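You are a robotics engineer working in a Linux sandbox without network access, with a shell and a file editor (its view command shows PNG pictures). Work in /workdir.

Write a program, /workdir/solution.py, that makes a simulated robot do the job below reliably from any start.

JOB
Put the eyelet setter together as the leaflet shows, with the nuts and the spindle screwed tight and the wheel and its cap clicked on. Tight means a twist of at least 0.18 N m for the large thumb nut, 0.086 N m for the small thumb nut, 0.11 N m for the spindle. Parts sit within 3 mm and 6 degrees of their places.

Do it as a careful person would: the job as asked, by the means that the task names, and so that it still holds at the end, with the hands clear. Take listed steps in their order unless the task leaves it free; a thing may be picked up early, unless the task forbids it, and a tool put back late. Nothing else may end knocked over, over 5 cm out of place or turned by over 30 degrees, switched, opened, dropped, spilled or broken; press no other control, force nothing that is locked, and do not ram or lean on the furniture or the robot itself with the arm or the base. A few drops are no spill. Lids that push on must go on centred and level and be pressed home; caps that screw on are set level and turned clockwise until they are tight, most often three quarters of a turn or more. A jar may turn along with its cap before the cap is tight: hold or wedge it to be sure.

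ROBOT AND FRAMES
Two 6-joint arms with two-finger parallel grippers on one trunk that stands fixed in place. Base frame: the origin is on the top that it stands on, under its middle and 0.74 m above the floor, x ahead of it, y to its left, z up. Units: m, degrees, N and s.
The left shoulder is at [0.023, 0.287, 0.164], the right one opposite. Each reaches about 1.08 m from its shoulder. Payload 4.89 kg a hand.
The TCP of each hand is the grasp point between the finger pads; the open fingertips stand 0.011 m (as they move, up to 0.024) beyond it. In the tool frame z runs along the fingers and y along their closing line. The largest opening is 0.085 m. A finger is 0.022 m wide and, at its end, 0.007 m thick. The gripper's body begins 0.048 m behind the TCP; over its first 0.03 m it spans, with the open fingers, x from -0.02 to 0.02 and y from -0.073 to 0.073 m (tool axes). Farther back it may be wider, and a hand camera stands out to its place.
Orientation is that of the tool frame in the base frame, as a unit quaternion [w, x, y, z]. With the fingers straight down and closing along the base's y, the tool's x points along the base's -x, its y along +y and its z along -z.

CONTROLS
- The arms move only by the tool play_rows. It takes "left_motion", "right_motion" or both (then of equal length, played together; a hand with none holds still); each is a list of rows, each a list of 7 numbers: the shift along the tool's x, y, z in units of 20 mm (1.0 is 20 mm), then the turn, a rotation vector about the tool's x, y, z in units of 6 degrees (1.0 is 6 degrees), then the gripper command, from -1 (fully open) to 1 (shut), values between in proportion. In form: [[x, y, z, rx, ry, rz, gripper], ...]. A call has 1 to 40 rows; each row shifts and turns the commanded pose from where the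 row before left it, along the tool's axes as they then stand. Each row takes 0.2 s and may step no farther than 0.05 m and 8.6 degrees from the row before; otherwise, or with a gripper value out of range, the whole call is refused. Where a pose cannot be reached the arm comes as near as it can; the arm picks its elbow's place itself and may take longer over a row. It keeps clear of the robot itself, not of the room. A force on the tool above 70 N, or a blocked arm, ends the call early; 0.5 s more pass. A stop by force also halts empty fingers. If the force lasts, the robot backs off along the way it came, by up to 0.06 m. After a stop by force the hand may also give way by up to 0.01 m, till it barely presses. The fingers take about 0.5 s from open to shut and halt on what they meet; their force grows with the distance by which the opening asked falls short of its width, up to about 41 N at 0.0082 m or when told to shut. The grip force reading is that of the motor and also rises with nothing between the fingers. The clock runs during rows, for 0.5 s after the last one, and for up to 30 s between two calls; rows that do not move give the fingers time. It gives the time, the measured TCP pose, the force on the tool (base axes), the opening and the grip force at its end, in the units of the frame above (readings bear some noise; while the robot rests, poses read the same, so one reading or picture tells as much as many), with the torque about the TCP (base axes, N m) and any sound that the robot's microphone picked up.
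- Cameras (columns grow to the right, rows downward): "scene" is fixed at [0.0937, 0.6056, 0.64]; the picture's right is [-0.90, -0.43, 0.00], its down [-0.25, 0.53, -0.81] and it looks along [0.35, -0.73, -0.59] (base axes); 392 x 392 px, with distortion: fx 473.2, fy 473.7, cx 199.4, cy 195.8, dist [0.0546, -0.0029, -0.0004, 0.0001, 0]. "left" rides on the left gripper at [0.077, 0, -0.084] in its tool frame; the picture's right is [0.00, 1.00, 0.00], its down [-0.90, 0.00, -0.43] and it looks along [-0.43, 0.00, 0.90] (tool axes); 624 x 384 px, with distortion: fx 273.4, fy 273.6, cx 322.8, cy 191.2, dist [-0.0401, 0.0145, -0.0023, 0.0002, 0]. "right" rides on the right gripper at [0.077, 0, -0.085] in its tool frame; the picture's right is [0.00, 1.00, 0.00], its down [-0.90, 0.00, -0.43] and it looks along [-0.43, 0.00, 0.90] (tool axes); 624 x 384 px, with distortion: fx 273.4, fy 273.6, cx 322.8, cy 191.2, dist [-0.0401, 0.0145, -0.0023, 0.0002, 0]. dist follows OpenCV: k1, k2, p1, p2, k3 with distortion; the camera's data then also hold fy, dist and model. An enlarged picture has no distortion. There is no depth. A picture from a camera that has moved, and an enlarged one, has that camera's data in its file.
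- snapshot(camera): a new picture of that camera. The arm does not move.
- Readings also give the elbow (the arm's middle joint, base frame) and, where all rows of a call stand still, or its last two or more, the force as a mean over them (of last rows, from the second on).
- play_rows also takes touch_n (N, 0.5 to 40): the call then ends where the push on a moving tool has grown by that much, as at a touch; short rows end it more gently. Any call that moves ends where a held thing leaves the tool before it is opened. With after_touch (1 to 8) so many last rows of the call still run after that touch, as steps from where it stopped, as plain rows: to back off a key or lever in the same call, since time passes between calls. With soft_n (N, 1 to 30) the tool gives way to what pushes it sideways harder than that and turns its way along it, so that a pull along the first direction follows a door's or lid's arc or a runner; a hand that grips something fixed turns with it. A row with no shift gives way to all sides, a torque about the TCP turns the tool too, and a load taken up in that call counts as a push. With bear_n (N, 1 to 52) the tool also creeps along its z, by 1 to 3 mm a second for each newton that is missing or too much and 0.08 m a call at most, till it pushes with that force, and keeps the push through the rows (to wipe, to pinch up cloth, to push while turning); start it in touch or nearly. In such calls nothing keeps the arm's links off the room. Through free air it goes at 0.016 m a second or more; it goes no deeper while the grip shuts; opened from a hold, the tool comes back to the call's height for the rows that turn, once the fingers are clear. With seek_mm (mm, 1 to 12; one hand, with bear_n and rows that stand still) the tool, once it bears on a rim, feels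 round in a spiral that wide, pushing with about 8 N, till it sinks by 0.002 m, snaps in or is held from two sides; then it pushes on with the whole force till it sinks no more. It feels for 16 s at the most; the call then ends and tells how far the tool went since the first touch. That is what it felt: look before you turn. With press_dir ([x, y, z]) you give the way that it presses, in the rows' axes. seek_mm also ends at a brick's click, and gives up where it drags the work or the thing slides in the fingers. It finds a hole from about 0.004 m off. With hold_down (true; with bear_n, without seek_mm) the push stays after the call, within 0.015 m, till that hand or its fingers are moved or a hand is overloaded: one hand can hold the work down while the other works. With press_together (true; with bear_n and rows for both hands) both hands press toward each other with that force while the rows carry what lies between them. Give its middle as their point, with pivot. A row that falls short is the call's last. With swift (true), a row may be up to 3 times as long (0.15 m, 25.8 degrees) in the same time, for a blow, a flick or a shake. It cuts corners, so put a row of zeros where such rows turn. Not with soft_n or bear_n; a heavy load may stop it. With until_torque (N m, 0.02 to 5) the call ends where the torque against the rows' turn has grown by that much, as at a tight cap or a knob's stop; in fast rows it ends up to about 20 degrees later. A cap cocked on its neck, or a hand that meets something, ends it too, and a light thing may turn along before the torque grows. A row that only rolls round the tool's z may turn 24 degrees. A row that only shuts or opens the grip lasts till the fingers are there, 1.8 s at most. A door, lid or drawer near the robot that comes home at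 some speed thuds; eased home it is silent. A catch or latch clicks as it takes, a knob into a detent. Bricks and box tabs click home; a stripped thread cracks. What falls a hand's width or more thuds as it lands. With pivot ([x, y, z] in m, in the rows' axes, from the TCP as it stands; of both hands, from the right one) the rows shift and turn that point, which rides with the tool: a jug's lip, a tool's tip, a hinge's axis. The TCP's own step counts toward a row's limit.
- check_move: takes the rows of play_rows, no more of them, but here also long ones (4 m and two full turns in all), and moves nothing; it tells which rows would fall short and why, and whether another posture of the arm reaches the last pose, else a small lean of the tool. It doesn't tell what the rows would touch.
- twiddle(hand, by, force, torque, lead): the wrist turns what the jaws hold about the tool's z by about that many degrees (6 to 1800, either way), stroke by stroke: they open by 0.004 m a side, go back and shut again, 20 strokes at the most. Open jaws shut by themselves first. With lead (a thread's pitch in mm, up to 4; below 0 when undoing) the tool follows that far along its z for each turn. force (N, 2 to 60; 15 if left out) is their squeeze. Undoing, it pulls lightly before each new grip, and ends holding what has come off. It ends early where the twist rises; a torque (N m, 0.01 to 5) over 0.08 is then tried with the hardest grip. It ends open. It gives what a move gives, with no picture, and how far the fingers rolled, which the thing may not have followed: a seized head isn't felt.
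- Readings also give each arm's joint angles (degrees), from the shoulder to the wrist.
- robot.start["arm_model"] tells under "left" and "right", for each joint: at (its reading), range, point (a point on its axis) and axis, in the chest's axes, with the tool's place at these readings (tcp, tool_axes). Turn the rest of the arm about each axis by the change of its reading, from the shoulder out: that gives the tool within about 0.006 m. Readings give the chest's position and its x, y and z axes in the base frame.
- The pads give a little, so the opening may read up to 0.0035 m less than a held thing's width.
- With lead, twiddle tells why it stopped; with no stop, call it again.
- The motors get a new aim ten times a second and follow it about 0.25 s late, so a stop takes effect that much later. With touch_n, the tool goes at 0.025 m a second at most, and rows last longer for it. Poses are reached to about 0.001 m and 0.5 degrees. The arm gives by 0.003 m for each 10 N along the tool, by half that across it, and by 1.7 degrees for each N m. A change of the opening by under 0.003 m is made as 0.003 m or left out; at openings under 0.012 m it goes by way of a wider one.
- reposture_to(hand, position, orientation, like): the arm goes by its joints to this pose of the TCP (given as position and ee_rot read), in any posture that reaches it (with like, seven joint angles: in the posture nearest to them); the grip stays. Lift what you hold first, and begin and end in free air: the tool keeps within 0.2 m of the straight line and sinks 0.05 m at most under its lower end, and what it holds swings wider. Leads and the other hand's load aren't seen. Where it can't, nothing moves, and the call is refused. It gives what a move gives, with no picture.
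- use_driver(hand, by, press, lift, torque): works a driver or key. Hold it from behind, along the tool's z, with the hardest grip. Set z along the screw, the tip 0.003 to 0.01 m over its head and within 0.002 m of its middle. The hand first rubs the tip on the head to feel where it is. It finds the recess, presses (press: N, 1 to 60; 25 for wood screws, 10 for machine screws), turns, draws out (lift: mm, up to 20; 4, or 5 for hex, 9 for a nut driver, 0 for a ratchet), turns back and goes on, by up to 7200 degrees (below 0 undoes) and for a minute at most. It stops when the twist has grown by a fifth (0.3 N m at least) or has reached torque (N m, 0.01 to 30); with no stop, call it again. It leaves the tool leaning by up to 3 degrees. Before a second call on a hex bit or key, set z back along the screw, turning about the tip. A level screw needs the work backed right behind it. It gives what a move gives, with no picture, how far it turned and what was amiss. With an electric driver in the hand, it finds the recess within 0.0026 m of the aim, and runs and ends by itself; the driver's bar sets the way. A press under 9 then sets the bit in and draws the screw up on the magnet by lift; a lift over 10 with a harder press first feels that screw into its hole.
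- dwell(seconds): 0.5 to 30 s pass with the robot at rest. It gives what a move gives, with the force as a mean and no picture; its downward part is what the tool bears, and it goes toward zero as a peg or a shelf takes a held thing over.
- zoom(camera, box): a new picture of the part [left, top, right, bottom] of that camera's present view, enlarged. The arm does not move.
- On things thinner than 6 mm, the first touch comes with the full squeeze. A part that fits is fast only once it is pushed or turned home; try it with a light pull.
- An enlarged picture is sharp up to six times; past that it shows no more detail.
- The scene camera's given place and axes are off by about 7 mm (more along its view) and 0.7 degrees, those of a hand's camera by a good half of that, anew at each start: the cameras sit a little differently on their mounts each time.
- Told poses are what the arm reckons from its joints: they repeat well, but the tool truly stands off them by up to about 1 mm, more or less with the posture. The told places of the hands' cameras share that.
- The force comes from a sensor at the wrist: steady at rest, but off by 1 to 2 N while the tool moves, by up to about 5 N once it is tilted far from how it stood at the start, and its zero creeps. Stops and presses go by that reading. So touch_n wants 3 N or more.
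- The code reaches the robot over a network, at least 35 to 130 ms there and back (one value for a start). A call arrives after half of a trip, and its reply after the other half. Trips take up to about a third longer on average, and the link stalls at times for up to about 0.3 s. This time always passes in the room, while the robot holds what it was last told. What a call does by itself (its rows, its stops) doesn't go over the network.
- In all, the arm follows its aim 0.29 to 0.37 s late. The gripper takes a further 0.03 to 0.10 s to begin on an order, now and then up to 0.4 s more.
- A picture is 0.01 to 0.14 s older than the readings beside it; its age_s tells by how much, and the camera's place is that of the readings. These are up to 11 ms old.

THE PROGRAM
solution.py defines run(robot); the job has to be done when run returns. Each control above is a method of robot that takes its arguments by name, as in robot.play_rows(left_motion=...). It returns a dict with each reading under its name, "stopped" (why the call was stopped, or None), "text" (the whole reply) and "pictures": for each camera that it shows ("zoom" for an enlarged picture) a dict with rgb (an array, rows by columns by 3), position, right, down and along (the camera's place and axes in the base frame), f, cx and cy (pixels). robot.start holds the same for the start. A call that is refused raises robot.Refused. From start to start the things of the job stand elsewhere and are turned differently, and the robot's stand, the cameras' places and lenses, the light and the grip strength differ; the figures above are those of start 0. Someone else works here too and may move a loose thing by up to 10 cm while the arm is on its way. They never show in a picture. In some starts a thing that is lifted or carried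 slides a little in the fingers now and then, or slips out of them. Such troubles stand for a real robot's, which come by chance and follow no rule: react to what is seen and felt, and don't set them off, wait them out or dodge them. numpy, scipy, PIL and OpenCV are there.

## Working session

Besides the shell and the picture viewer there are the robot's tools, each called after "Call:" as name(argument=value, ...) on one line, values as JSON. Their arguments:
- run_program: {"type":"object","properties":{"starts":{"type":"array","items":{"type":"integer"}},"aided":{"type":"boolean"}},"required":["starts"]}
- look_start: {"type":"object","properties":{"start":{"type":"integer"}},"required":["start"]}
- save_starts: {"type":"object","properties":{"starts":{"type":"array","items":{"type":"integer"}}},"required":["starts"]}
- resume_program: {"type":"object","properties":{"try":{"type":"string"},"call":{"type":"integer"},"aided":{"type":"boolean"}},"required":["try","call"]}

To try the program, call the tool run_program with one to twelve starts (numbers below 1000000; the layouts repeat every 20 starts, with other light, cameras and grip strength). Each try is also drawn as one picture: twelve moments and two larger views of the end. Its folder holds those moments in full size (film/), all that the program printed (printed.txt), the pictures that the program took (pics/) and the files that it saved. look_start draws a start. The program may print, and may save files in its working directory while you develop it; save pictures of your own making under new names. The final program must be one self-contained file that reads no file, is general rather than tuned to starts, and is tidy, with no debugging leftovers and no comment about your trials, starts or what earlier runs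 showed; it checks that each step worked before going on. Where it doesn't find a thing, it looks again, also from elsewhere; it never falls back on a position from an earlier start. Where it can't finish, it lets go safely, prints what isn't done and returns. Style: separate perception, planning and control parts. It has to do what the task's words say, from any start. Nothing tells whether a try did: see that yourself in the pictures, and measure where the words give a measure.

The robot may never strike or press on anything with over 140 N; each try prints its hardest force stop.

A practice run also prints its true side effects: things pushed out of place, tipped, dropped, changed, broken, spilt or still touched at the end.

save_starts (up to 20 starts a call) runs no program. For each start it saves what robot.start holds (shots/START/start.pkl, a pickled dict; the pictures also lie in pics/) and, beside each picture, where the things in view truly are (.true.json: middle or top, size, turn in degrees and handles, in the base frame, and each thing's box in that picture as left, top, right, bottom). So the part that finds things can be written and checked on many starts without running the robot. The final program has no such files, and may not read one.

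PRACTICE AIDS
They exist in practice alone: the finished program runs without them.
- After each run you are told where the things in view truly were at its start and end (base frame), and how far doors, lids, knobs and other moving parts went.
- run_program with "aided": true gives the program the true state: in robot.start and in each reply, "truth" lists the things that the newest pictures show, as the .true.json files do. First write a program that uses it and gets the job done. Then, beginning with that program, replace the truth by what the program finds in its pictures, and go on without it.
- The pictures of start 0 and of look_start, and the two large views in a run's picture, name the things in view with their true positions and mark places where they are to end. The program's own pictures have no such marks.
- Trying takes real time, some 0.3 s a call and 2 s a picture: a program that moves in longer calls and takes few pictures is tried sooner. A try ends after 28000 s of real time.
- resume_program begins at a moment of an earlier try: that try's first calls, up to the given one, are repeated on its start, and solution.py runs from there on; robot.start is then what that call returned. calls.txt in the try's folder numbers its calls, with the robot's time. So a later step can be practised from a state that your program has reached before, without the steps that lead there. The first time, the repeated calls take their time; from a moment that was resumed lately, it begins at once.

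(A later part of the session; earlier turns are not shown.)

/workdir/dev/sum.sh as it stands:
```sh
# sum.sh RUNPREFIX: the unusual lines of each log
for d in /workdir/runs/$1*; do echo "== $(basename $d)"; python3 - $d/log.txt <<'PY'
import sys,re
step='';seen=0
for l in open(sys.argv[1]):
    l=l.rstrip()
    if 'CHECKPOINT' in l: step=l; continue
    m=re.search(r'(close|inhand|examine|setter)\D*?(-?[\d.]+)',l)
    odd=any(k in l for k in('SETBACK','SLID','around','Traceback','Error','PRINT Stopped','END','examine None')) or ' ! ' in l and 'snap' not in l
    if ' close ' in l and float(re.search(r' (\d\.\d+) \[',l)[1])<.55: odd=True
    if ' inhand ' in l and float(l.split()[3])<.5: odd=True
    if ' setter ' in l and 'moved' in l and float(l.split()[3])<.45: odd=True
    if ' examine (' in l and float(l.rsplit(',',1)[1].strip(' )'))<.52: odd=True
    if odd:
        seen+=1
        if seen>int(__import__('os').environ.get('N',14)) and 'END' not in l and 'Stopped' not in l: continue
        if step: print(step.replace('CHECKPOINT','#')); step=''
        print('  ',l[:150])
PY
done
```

```bash
cd /workdir; ls runs/042_start70 | grep -v '^v0\|^ck'; for d in runs/042*; do echo $d wound $(grep -h "wound" $d/log.txt | awk '{print $4}') snaps $(grep -c snap $d/log.txt) heard $(grep -o "'heard': '[a-z ,]*'" $d/log.txt | sort | uniq -c | tr -d '\n'); done; N=24 sh dev/sum.sh 042 | grep -v "inhand 0.4[0-9]*$\|END"
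```

```text
calls.txt
film
film.png
log.txt
pics
printed.txt
solution.py
runs/042_start70 wound 0.24 0.38 0.37 0.4 snaps 2 heard 2 'heard': 'snap'
runs/042_start71 wound 0.25 0.41 0.42 0.38 snaps 2 heard 2 'heard': 'snap'
runs/042_start72 wound 0.32 0.34 0.34 0.39 snaps 2 heard 2 'heard': 'snap' 1 'heard': 'thud'
runs/042_start73 wound 0.28 0.33 0.35 0.45 snaps 2 heard 2 'heard': 'snap'
runs/042_start74 wound 0.24 0.38 0.34 0.5 snaps 2 heard 2 'heard': 'snap'
runs/042_start75 wound 0.29 0.4 0.39 0.44 snaps 2 heard 2 'heard': 'snap'
runs/042_start76 wound 0.25 0.33 0.43 0.46 snaps 2 heard 2 'heard': 'snap'
runs/042_start77 wound 0.28 0.33 0.35 0.37 snaps 2 heard 2 'heard': 'snap'
== 042_start70
[62 48] # 0 cloth fence
   [99 120]  inhand 0.78 SLID [ 0.05  0.13 -1.6 ]
[541 824] # 12 spindle
   [547 832]  close spindle 0.21 [ 346.  -261.5   21.9] t90.0 y129 moved [-1.94 -1.68 -0.  ]
   [559 841]  around ('[ 337.2 -269.1   21.8] t90.1 y132', 0.76)
[719 1090] # 14 hub cap
== 042_start71
[210 315] # 4 return spring
   [223 330] SETBACK the return spring wasn't where the jaws closed
   [229 334]  close return spring 0.11 [ 484.  -378.9    8.8] t0.2 y0 moved [ 0.52 -4.02  0.  ]
   [241 343]  around ('[ 570.7 -382.     9.5] t0.7 y-0', 0.83)
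[540 854] # 12 spindle
   [544 859]  close spindle 0.24 [ 410.9 -127.9   21.8] t90.0 y127 moved [ 0.81 -1.85  0.  ]
   [556 868]  around ('[ 400.7 -134.3   22.2] t90.0 y-51', 0.65)
[668 1069] # 14 hub cap
== 042_start72
[62 47] # 0 cloth fence
   [79 78]  inhand 0.54 SLID [0.2  1.06 0.4 ]
[218 319] # 4 return spring
   [224 328]  close return spring 0.51 [350.1 230.7   9. ] t0.0 y-0 moved [-0.4  -0.36 -0.01]
   [236 336]  around ('[348.9 231.2   8.7] t0.3 y-1', 0.59)
[358 498] # 8 top punch
[536 816] # 12 spindle
   [540 821]  close spindle 0.22 [ 388.6 -358.7   21.8] t90.0 y128 moved [ 2.02 -1.76  0.  ]
   [552 830]  around ('[ 378.6 -365.8   22. ] t90.1 y-51', 0.62)
   [564 845]  inhand 0.45 SLID [ 0.   -0.33 -3.  ]
   [588 872]  inhand 0.24
[642 992] # 13 hand wheel
   [654 1010]    ! play_rows stopped in row 1 (left hand): the held thing left the tool; the commanded pose is now the measured one {}
   [655 1010] SETBACK the hand wheel wasn't where the jaws closed
   [661 1014]  close hand wheel 0.0 [418.7 190.9   8.9] t0.1 y-0 moved [-0.15 -1.21 -0.  ]
   [673 1022]  around ('[344.  190.4   8.9] t0.2 y-3', 0.68)
   [687 1037]    ! play_rows stopped in row 5 (left hand): the held thing left the tool; the commanded pose is now the measured one {'heard': 'thud'}
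   [687 1037] SETBACK the hand wheel slipped from the fingers
   [701 1048]  around ('[343.9 191.7   9. ] t0.1 y-1', 0.69)
[734 1087] # 14 hub cap
== 042_start73
[62 54] # 0 cloth fence
   [73 78] SETBACK the cloth fence wasn't where the jaws closed
   [79 82]  close cloth fence 0.0 [261.3  14.    9. ] t0.1 y-23 moved [-0.18 -0.81 -0.  ]
   [91 91]  around ('[258.8  75.4   9.1] t0.1 y-7', 0.88)
[268 390] # 5 ram plate
[528 843] # 12 spindle
   [534 853]  close spindle 0.21 [ 510.1 -218.1   21.9] t90.0 y4 moved [-0.76  0.22  0.  ]
   [546 862]  around ('[ 510.1 -229.3   22.2] t90.2 y-178', 0.74)
[686 1102] # 14 hub cap
   [703 1119]  inhand 0.77 SLID [ 0.05 -0.26  0.  ]
== 042_start74
[244 376] # 5 ram plate
[484 802] # 12 spindle
   [488 807]  close spindle 0.25 [ 448.3 -235.    22. ] t90.0 y-11 moved [-1.99  0.66 -0.  ]
   [500 816]  around ('[ 450.8 -223.4   22.5] t90.0 y-15', 0.64)
   [508 830] SETBACK the spindle wasn't where the jaws closed
[639 1062] # 14 hub cap
== 042_start75
[368 557] # 8 top punch
[548 897] # 12 spindle
   [554 907]  close spindle 0.25 [ 356.7 -184.8   21.8] t89.9 y-10 moved [-5.47  1.21 -0.01]
   [566 916]  around ('[ 415.1 -206.6   22. ] t90.0 y-25', 0.67)
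   [600 966]  inhand 0.63 SLID [0.25 2.11 0.  ]
[675 1120] # 14 hub cap
== 042_start76
[244 357] # 5 ram plate
   [263 379]  inhand 0.57 SLID [-0.25  4.47  0.  ]
[278 408] # 6 buffer
   [291 425] SETBACK the buffer wasn't where the jaws closed
   [297 430]  close buffer 0.0 [ 335.6 -203.7    9. ] t0.0 y-0 moved [-0.84 -2.94 -0.  ]
   [309 439]  around ('[ 271.9 -256.6    8.8] t0.1 y1', 0.78)
   [326 456]  inhand 0.64 SLID [ 0.    0.13 -0.2 ]
[535 814] # 12 spindle
   [539 819]  close spindle 0.24 [ 481.4 -411.5   21.7] t90.0 y117 moved [ 2.22 -2.69 -0.  ]
   [551 827]  around ('[ 470.8 -416.5   22.1] t90.0 y-69', 0.65)
[669 1043] # 14 hub cap
== 042_start77
[87 97] # 1 lower die
   [109 128]  inhand 0.66 SLID [-0.05  1.58  0.  ]
[302 446] # 7 buffer
   [321 469]  inhand 0.72 SLID [-0.05  2.38 -0.4 ]
[451 681] # 11 large thumb nut
   [455 688]  close large thumb nut 0.0 [ 661.7 -324.9   20.4] t71.0 y-136 moved [-0.83  0.43  0.  ]
   [467 696]  around ('[ 704.5 -236.    17. ] t97.8 y90', 0.54)
   [469 701] SETBACK the large thumb nut lies out of reach
   [507 732]  close large thumb nut 0.04 [ 657.8 -275.5   21.4] t79.5 y-117 moved [ 1.68  1.94 -0.  ]
   [519 742]  around None
   [567 778]  around ('[208.6 102.1   7.7] t45.9 y-167', 0.74)
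[628 904] # 12 spindle
   [643 923]    ! play_rows stopped in row 3 (right hand): the held thing left the tool; the commanded pose is now the measured one {}
   [643 923] SETBACK the spindle slipped from the fingers
   [657 934]  around ('[ 382.7 -292.    21.6] t90.0 y99', 0.71)
[732 1085] # 13 hand wheel
   [751 1109]  inhand 0.78 SLID [0.1  0.07 0.  ]
[783 1157] # 14 hub cap
```

```bash
cd /workdir && ls && ls src dev runs | head -120 && wc -l src/*.py
```

```text
__pycache__
dev
log.txt
pics
runs
shots
solution.py
src
start0
dev:
base0.py
bench0.pkl
bench1.pkl
bench10.pkl
bench11.pkl
bench12.pkl
bench13.pkl
bench14.pkl
bench15.pkl
bench16.pkl
bench17.pkl
bench18.pkl
bench19.pkl
bench2.pkl
bench3.pkl
bench4.pkl
bench5.pkl
bench6.pkl
bench7.pkl
bench8.pkl
bench9.pkl
c1.py
cal.pkl
cal.py
cal2.py
cal3.py
calib0.py
col.py
corr0.pkl
det.py
det2.py
det2.sh
detsum.py
e1.py
e10.py
e11.py
e2.py
e3.py
e4.py
e5.py
e6.py
e7.py
e8.py
e9.py
ed.py
gridov.py
h.py
mk.sh
mont.py
none.py
plan.py
prof.py
r1.py
r2.py
res.sh
show.py
src_033
src_040
src_042
stitch.py
stub1.py
sum.sh
tail.py
util.py

runs:
002_start1
003_start0
004_start0
005_start0
006_start0
007_start0
008_start0
009_start0
010_start23
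010_start26
010_start30
010_start35
011_start0
012_start20
012_start21
012_start22
012_start23
012_start24
012_start25
012_start26
012_start27
012_start28
012_start29
013_start30
013_start31
013_start32
013_start33
013_start34
013_start35
013_start36
013_start37
013_start38
013_start39
014_start29
015_start29
016_start0
017_start0
018_start0
019_start0
020_start0
021_start0
022_start0
023_start0
024_start0
025_start0
026_start0
027_start0
028_start0
029_start0
030_start0
031_start41
031_start42
031_start43
   109 src/a_head.py
   141 src/b_shapes.py
   185 src/c_things.py
   187 src/d_see.py
   208 src/e_find.py
   261 src/e_know.py
   324 src/f_plan.py
   189 src/g_control.py
   500 src/h_job.py
  2104 total
```

```bash
cd /workdir && cat dev/mk.sh dev/none.py dev/ed.py dev/sum.sh dev/res.sh && cat src/a_head.py src/b_shapes.py src/c_things.py
```

```text
cd /workdir; cat src/a_head.py src/b_shapes.py src/c_things.py src/d_see.py src/e_find.py src/e_know.py src/f_plan.py src/g_control.py src/h_job.py > /tmp/clean.py
if [ -n "$1" ]; then cat /tmp/clean.py dev/tail.py $1 > solution.py; else cp /tmp/clean.py solution.py; fi; python3 -m py_compile solution.py

def sub(f,a,b,n=1):
    f=f if '/' in f else [p for p in __import__('glob').glob('/workdir/src/*.py') if p.endswith('_'+f+'.py')][0]
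    s=open(f).read(); assert s.count(a)>=1,(f,a); assert n==0 or s.count(a)==n,(f,a,s.count(a)); open(f,'w').write(s.replace(a,b))
# sum.sh RUNPREFIX: the unusual lines of each log
for d in /workdir/runs/$1*; do echo "== $(basename $d)"; python3 - $d/log.txt <<'PY'
import sys,re
step='';seen=0
for l in open(sys.argv[1]):
    l=l.rstrip()
    if 'CHECKPOINT' in l: step=l; continue
    m=re.search(r'(close|inhand|examine|setter)\D*?(-?[\d.]+)',l)
    odd=any(k in l for k in('SETBACK','SLID','around','Traceback','Error','PRINT Stopped','END','examine None')) or ' ! ' in l and 'snap' not in l
    if ' close ' in l and float(re.search(r' (\d\.\d+) \[',l)[1])<.55: odd=True
    if ' inhand ' in l and float(l.split()[3])<.5: odd=True
    if ' setter ' in l and 'moved' in l and float(l.split()[3])<.45: odd=True
    if ' examine (' in l and float(l.rsplit(',',1)[1].strip(' )'))<.52: odd=True
    if odd:
        seen+=1
        if seen>int(__import__('os').environ.get('N',14)) and 'END' not in l and 'Stopped' not in l: continue
        if step: print(step.replace('CHECKPOINT','#')); step=''
        print('  ',l[:150])
PY
done
# res.sh RUN CALL FIRST [LAST]: builds a program that resumes at a checkpoint
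cat > /tmp/r.py <<EE
def run(robot):
    w=restore(robot,'/workdir/runs/$1/ck$2.pkl')
    try:
        for step in STEPS[$3:$4]: w.do(step)
        checkpoint('end')
    except Exception: log(traceback.format_exc()[-600:]); print('failed')
EE
sh /workdir/dev/mk.sh /tmp/r.py
"""Puts the eyelet setter together with two arms and their hand cameras.

Parts of this file: geometry, the models of the things, perception, planning, control, the job.
Lengths are in metres unless they are marked as millimetres; angles are in degrees.
"""
from collections import Counter
from contextlib import suppress
from dataclasses import dataclass, field
from functools import cached_property, lru_cache
from itertools import chain, cycle, islice, product

import cv2
import numpy as np
from numpy.lib.stride_tricks import sliding_window_view
from scipy import ndimage
from scipy.linalg import block_diag
from scipy.optimize import Bounds, LinearConstraint, milp
from scipy.spatial.transform import Rotation

# ======================================================================================
# Geometry
# ======================================================================================

MM = 0.001
X, Y, Z = np.eye(3)


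def unit(v):
    v = np.asarray(v, float)
    return v / np.maximum(np.linalg.norm(v, axis=-1, keepdims=True), 1e-12)


def norm(v):
    return float(np.linalg.norm(v))


def turn(axis, degrees):
    return Rotation.from_rotvec(unit(axis) * np.radians(degrees)).as_matrix()


def turn_between(a, b):
    """The smallest rotation that takes direction a to direction b."""
    a, b = unit(a), unit(b)
    axis = np.cross(a, b)
    if norm(axis) < 1e-9:
        axis = np.cross(a, X if abs(a[0]) < 0.9 else Y)
    return turn(axis, angle_between(a, b))


def angle_between(a, b):
    return float(np.degrees(np.arccos(np.clip(unit(a) @ unit(b), -1, 1))))


def heading(v):
    return float(np.degrees(np.arctan2(v[1], v[0])))


def wrap(degrees, period=360):
    return (degrees + period / 2) % period - period / 2


def circle(radius, count):
    """Level shifts of this length, evenly all round."""
    return [turn(Z, 360 * i / count) @ X * radius for i in range(count)]


class Pose:
    """A rigid frame: rotation R and origin p."""

    def __init__(self, p=(0, 0, 0), R=None):
        self.p = np.array(p, float)
        self.R = np.eye(3) if R is None else np.array(R, float)

    def __matmul__(self, other):
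        R = self.R @ other.R
        return Pose(self.at(other.p), R @ (1.5 * np.eye(3) - 0.5 * R.T @ R))     # keeps rounding errors from growing

    def inverse(self):
        return Pose(-self.R.T @ self.p, self.R.T)

    def at(self, points):
        return np.asarray(points, float) @ self.R.T + self.p

    def local(self, points):
        return (np.asarray(points, float) - self.p) @ self.R

    def shifted(self, shift):
        return Pose(self.p + shift, self.R)

    def turned(self, rotation, about=None):
        about = self.p if about is None else about
        return Pose(about + rotation @ (self.p - about), rotation @ self.R)

    def nudged(self, twist):
        """Shifted by twist[:3] and turned about its origin by twist[3:] (radians)."""
        return Pose(self.p + twist[:3], Rotation.from_rotvec(twist[3:]).as_matrix() @ self.R)

    @property
    def axis(self):
        return self.R[:, 2]

    @property
    def tilt(self):
        return angle_between(self.axis, Z)

    @property
    def yaw(self):
        return heading(self.R[:, 0])



# ======================================================================================
# Shapes (given in millimetres)
# ======================================================================================

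def ring(radius, z, count, centre=(0, 0)):
    """Points of a level circle and its tangents there."""
    a = (np.arange(count) + 0.5) * 2 * np.pi / count
    points = np.c_[centre[0] + radius * np.cos(a), centre[1] + radius * np.sin(a), np.full(count, z)]
    return points, np.c_[-np.sin(a), np.cos(a), np.zeros(count)]


def line(a, b, spacing):
    """Points of a straight edge, short of its ends, and its direction there."""
    count = int(np.clip(norm(b - a) / spacing, 1, 48))
    t = ((np.arange(count) + 0.5) / count)[:, None]
    return a + t * (b - a), np.tile(unit(b - a), (count, 1))


class Turned:
    """A round solid. Its profile lists (radius, height) from the foot to the top."""

    def __init__(self, *profile, centre=(0, 0)):
        self.profile = np.array(profile, float) * MM
        self.centre = np.array(centre, float) * MM
        widest = self.profile[:, 0].max()
        self.low = np.r_[self.centre - widest, self.profile[0, 1]]
        self.high = np.r_[self.centre + widest, self.profile[-1, 1]]
        self.creases = [ring(r, z, int(np.clip(r / (0.3 * MM), 12, 64)), self.centre) for r, z in self.profile]
        self.hulls = [np.vstack([ring(r0, z0, 20, self.centre)[0], ring(r1, z1, 20, self.centre)[0]])
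                      for (r0, z0), (r1, z1) in zip(self.profile, self.profile[1:]) if z1 > z0]

    def contains(self, points, margin=0.0):
        r, z = self.profile.T
        radius = np.interp(points[..., 2], z + 1e-8 * np.arange(len(z)), r)
        across = np.hypot(points[..., 0] - self.centre[0], points[..., 1] - self.centre[1])
        return (across < radius + margin) & (points[..., 2] > z[0] - margin) & (points[..., 2] < z[-1] + margin)

    def flanks(self, eye):
        """The lines along which the round sides turn away from the eye."""
        lines = []
        toward = eye[:2] - self.centre
        for (r0, z0), (r1, z1) in zip(self.profile, self.profile[1:]):
            if z1 - z0 < 2.5 * MM:
                continue
            grazing = (r0 + (r1 - r0) * (eye[2] - z0) / (z1 - z0)) / max(norm(toward), 1e-9)
            if abs(grazing) >= 1:
                continue
            for side in (1, -1):
                a = np.arctan2(toward[1], toward[0]) + side * np.arccos(grazing)
                out = np.array([np.cos(a), np.sin(a)])
                lines.append(line(np.r_[self.centre + r0 * out, z0], np.r_[self.centre + r1 * out, z1], 1.6 * MM))
        return lines


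class Block:
    """A box between two corners."""

    def __init__(self, corner, opposite):
        self.low, self.high = np.minimum(corner, opposite) * MM, np.maximum(corner, opposite) * MM
        self.hulls = [np.array([np.where([i & 1, i & 2, i & 4], self.high, self.low) for i in range(8)])]

    @cached_property
    def creases(self):
        corners = self.hulls[0]
        return [line(corners[i], corners[i | bit], 2.2 * MM) for i in range(8) for bit in (1, 2, 4) if not i & bit]

    def contains(self, points, margin=0.0):
        return ((points > self.low - margin) & (points < self.high + margin)).all(axis=-1)

    def flanks(self, eye):
        return []


def slab(length, width, height):
    return Block((-length / 2, -width / 2, 0), (length / 2, width / 2, height))


def bore(diameter, foot, top, centre=(0, 0)):
    return Turned((diameter / 2, foot), (diameter / 2, top), centre=centre)


class Shape:
    """Solids with bores through them."""

    def __init__(self, solids, bores=()):
        self.solids, self.bores = list(solids), list(bores)
        self.hulls = [hull for solid in self.solids for hull in solid.hulls]
        self.vertices = np.vstack(self.hulls)
        self.lows, self.highs = np.array([s.low for s in self.solids]), np.array([s.high for s in self.solids])
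        self.low, self.high = self.lows.min(axis=0), self.highs.max(axis=0)
        self.middle = (self.low + self.high) / 2
        self.radius = float(np.linalg.norm(self.vertices - self.middle, axis=1).max())

    @cached_property
    def skin(self):
        """Points all over the surface."""
        points = [p for solid in self.solids for p, _ in solid.creases]
        for solid in self.solids:
            step = max(3 * MM, norm(solid.high - solid.low) / 45)
            axes = [np.linspace(a, b, int((b - a) / step) + 2) for a, b in zip(solid.low, solid.high)]
            grid = np.stack(np.meshgrid(*axes), axis=-1).reshape(-1, 3)
            points.append(grid[solid.contains(grid, 0.1 * MM) & ~solid.contains(grid, -step)])
        return np.vstack(points)

    def contains(self, points, margin=0.0):
        inside = np.any([solid.contains(points, margin) for solid in self.solids], axis=0)
        for hole in self.bores:
            inside &= ~hole.contains(points, -margin)
        return inside

    def edges(self, eye):
        """Points and tangents of all creases and of the outline as seen from the eye, hidden ones too."""
        found = [edge for part in self.solids + self.bores for edge in part.creases]
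        found += [edge for solid in self.solids for edge in solid.flanks(eye)]
        return np.vstack([p for p, _ in found]), np.vstack([t for _, t in found])

    def hides(self, points, eye, margin=-0.12 * MM):
        """Which of the points lie behind this shape, grown by the margin, as seen from the eye."""
        rays = eye - points
        hidden = np.zeros(len(points), bool)
        spans = (np.array([self.lows - margin, self.highs + margin])[:, :, None] - points) / (rays + 1e-12)
        enters = np.maximum(spans.min(axis=0).max(axis=-1), 0)
        leaves = np.minimum(spans.max(axis=0).min(axis=-1), 1)
        for solid, enter, leave in zip(self.solids, enters, leaves):
            crossing = (leave > enter) & ~hidden
            if crossing.any():
                along = enter[crossing, None] + (leave - enter)[crossing, None] * np.linspace(0.1, 0.99, 20) ** 2
                samples = points[crossing, None] + along[..., None] * rays[crossing, None]
                inside = solid.contains(samples, margin)
                for hole in self.bores:
                    inside &= ~hole.contains(samples, -margin)
                hidden[crossing] = inside.any(axis=1)
        return hidden

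    def distance(self, points):
        """From each point to the nearest of the boxes around the solids."""
        outside = np.maximum(self.lows[:, None] - points, points - self.highs[:, None])
        return np.where((outside < 0).all(axis=-1), outside.max(axis=-1),
                        np.linalg.norm(np.maximum(outside, 0), axis=-1)).min(axis=0)


# ======================================================================================
# The things of the job
# ======================================================================================

@dataclass(frozen=True)
class Hold:
    """A stretch of a thing, along its z, that the jaws can close on."""
    width: float
    low: float
    high: float


@dataclass(frozen=True, eq=False)
class Kind:
    """A sort of thing. Its frame stands in the middle of its foot, with z up as it is when fitted."""
    name: str
    shape: Shape
    colour: str = None
    holds: tuple = ()               # the best first
    tips: float = 0.0               # z of the fingertips in a straight grasp
    round: bool = True
    reversible: bool = False        # fits as well upside down
    shank: float = 0.0              # so much of it goes into a holder
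    soft: bool = False
    crisp: float = 1.0              # how well its edges show in a picture

    @property
    def width(self):
        return self.holds[0].width


def part(name, colour, solids, bores, holds, tips, shank=0, **traits):
    holds = tuple(Hold(*np.multiply(hold, MM)) for hold in holds)
    return Kind(name, Shape(solids, bores), colour, holds, tips * MM, shank=shank * MM, **traits)


def thumb_nut(radius, collar):
    return Turned((collar, 0), (collar, 4), (radius, 4), (radius, 13), (radius - 1, 14))


def bar_holes(outer, inner):
    return [bore(outer, 0, 14, (48, 0)), bore(outer, 0, 14, (-48, 0)), bore(inner, 0, 14)]


FENCE = part("cloth fence", "red", [slab(71.7, 17.7, 14)], [bore(7, 0, 14, (20, 0)), bore(6.2, 0, 14, (-24, 0))],
             holds=[(18, 0, 14)], tips=3, round=False, reversible=True)
DIE = part("lower die", "brass",
           [Turned((4.8, 0), (6, 1.2), (6, 16), (11, 16), (11, 27.4), (10.4, 28), (3.5, 28), (3.5, 30.2), (2, 32))], [],
           holds=[(22, 16, 28), (12, 0, 16)], tips=18.5, shank=16)
SMALL_NUT = part("small thumb nut", "black", [thumb_nut(11, 7)], [bore(6.7, 0, 14)], holds=[(22, 4, 13)], tips=3)
SPRING = part("return spring", "steel", [Turned((10.3, 0), (10.3, 39))], [bore(14.6, 0, 39)],
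              holds=[(20.6, 0, 40)], tips=30, reversible=True, crisp=0.75)
RAM = part("ram plate", "steel", [slab(127.5, 31.5, 14)], bar_holes(13.6, 13.1),
           holds=[(32, 0, 14)], tips=3, round=False, reversible=True)
BUFFER = part("buffer", "orange", [Turned((10, 0), (11, 1), (11, 11), (10, 12))], [bore(13, 0, 12)],
              holds=[(22, 1, 11)], tips=2.5, reversible=True, soft=True)
PUNCH = part("top punch", "black", [Turned((5, 0), (6, 1), (6, 26), (10, 26), (10, 36.4), (9.4, 37))], [],
             holds=[(20, 26, 37), (12, 0, 26)], tips=28, shank=26)
YOKE = part("yoke", "green", [slab(127.6, 33.5, 14)], bar_holes(9.2, 13.3),
            holds=[(34, 0, 14)], tips=3, round=False, reversible=True)
LARGE_NUT = part("large thumb nut", "brass", [thumb_nut(14, 9)], [bore(8.6, 0, 14)], holds=[(28, 4, 13)], tips=3)
SPINDLE = part("spindle", "steel",
               [Turned((4.6, 0), (5.6, 1.2), (5.6, 22), (13, 22), (13, 42), (5, 42), (5, 55), (4, 56))], [],
               holds=[(26, 22, 42), (11.5, 0, 22), (10, 42, 56)], tips=31, shank=22, crisp=0.8)
WHEEL = part("hand wheel", "black",
             [Turned((29, 0), (29, 12), (27, 14), (9.5, 14), (9.5, 16), (3.5, 16), (3.5, 20.2), (2.7, 21))], [],
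             holds=[(58, 0, 12)], tips=3)
CAP = part("hub cap", "red", [Turned((9.5, 0), (9.5, 8.5), (7, 12))], [], holds=[(19, 0, 8.5)], tips=1.5)

COLUMN = (5.9, 22), (5.9, 96.2), (5, 97.1), (3.9, 97.1), (3.9, 123), (3, 123.9)
BASE = Kind("base", Shape([slab(109.35, 149.15, 22), Turned(*COLUMN, centre=(-12, 48)), Turned(*COLUMN, centre=(-12, -48)),
                           Turned((2.5, 22), (2.5, 37.9), (1.7, 38.7), centre=(36, 24)),
                           Turned((2.85, 22), (2.85, 47), (2, 47.8), centre=(36, -20))],
                          [bore(13, 0, 22, (-12, 0))]), "green", round=False)
PLATE = Kind("the base's plate", Shape(BASE.shape.solids[:1]))
TRIM = Kind("its posts, hole and label", Shape([*BASE.shape.solids[1:], *BASE.shape.bores, Block((-55, -50, 2), (-54, 50, 20))]))
HOLDER = Kind("holder", Shape([Turned((16, 0), (16, 28))], [bore(13.3, 0, 28)]), "wood")
MAT_TOP = 9 * MM
MAT = Kind("mat", Shape([slab(520, 700, MAT_TOP / MM)]), round=False)
LEAFLET = Kind("leaflet", Shape([Block((0, -210, -4), (328, 210, 0))]), round=False)
MAST = Kind("mast", Shape([Turned((46, 0), (46, 30), (26, 30), (26, 900), centre=(-10, 0)), Block((-80, -28, 0), (76, 28, 125))]))
ARM_FOOT = Kind("arm's foot", Shape([Turned((80, 0), (80, 230))]))
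WAITING_ARM = Kind("waiting arm", Shape([Turned((130, 0), (130, 600))]))


@dataclass(frozen=True)
class Step:
    """One part of the leaflet. Places are in millimetres in the base's frame."""
    kind: Kind
    host: Kind                      # what it goes on or into
    place: tuple                    # of its foot when it is fitted
    entry: float                    # height of its foot where it first meets the host
    catch: float = 0.0              # height of its foot where its thread or its snap begins
    pitch: float = 0.0
    twist: float = 0.0              # N m that count as tight
    short: float = 0.0              # it has to be let go so far above its place

    @property
    def seat(self):
        return Pose(np.array(self.place) * MM, turn(Z, 0 if self.kind.round else -90))

    @property
    def way(self):
        """How far it goes down from where it first meets the host."""
        return (self.entry - self.place[2]) * MM

    @property
    def last_stretch(self):
        """How much of that way it doesn't go by being lowered."""
        return (self.catch - self.place[2] if self.catch else self.short) * MM


STEPS = (
    Step(FENCE, BASE, (36, 0, 22), entry=48),
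    Step(DIE, BASE, (-12, 0, 6), entry=22),
    Step(SMALL_NUT, BASE, (36, -20, 36), entry=48, catch=42, pitch=1.0, twist=0.086),
    Step(SPRING, BASE, (-12, 48, 22), entry=124, short=4),
    Step(SPRING, BASE, (-12, -48, 22), entry=124, short=4),
    Step(RAM, BASE, (-12, 0, 62), entry=124),
    Step(BUFFER, BASE, (-12, 48, 76), entry=124),
    Step(BUFFER, BASE, (-12, -48, 76), entry=124),
    Step(PUNCH, RAM, (-12, 0, 50), entry=76),
    Step(YOKE, BASE, (-12, 0, 97), entry=124),
    Step(LARGE_NUT, BASE, (-12, 48, 111), entry=124, catch=118.5, pitch=1.25, twist=0.18),
    Step(LARGE_NUT, BASE, (-12, -48, 111), entry=124, catch=118.5, pitch=1.25, twist=0.18),
    Step(SPINDLE, YOKE, (-12, 0, 89), entry=111, catch=100, pitch=1.75, twist=0.11),
    Step(WHEEL, SPINDLE, (-12, 0, 131), entry=145, catch=132.5),
    Step(CAP, WHEEL, (-12, 0, 147), entry=152, catch=148),
)

WIDEST_GAP = 0.085


def tip_reach(gap):
    """How far the fingertips stand beyond the TCP."""
    return float(np.interp(gap / MM, [0, 20, 30, 40, 50, 60, 70, 85], [24.1, 24, 23.5, 22.5, 21, 18.9, 16.3, 10.7])) * MM


def finger_boxes(gap):
    """The fingers and their links in the tool frame."""
    half, tip = gap / 2 / MM, tip_reach(gap) / MM
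    boxes = []
    for side in (1, -1):
        boxes += [Block((-11, side * half, tip), (11, side * (half + 7.5), tip - 38)),
                  Block((-11, side * half, tip - 6), (11, side * (half + 15), tip - 38)),
                  Block((-14, side * half, tip - 32), (14, side * (half + 29), tip - 57)),
                  Block((-19, side * half, -32), (19, side * max(half + 29, 55), -48))]
    return boxes + [Block((-20, -75, -48), (20, 75, -103))]


@lru_cache(maxsize=64)
def gripper_shape(gap):
    return Shape(finger_boxes(gap) + [Block((-56, -15, -84), (-28, 15, -123)), Block((62, -15, -80), (101, 15, -122)),
                                      Block((-38, -38, -103), (62, 38, -190))])


@dataclass(eq=False)
class Thing:
    kind: Kind
    pose: Pose
    score: float = 0.0

    @property
    def middle(self):
        return self.pose.at(self.kind.shape.middle)

    @property
    def top(self):
        return float(self.pose.at(self.kind.shape.vertices)[:, 2].max())

    @property
    def skin(self):
        return self.pose.at(self.kind.shape.skin)

    def overlaps(self, other):
        """Whether the two could not both be where they are."""
        if norm(self.middle - other.middle) > self.kind.shape.radius + other.kind.shape.radius:
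            return False
        return any(a.kind.shape.contains(a.pose.local(b.skin), -0.5 * MM).mean() > 0.08
                   or norm(a.middle - b.middle) < 6 * MM for a, b in ((self, other), (other, self)))

    def hides(self, points, eye, margin):
        return self.kind.shape.hides(self.pose.local(points), self.pose.local(eye), margin)
```

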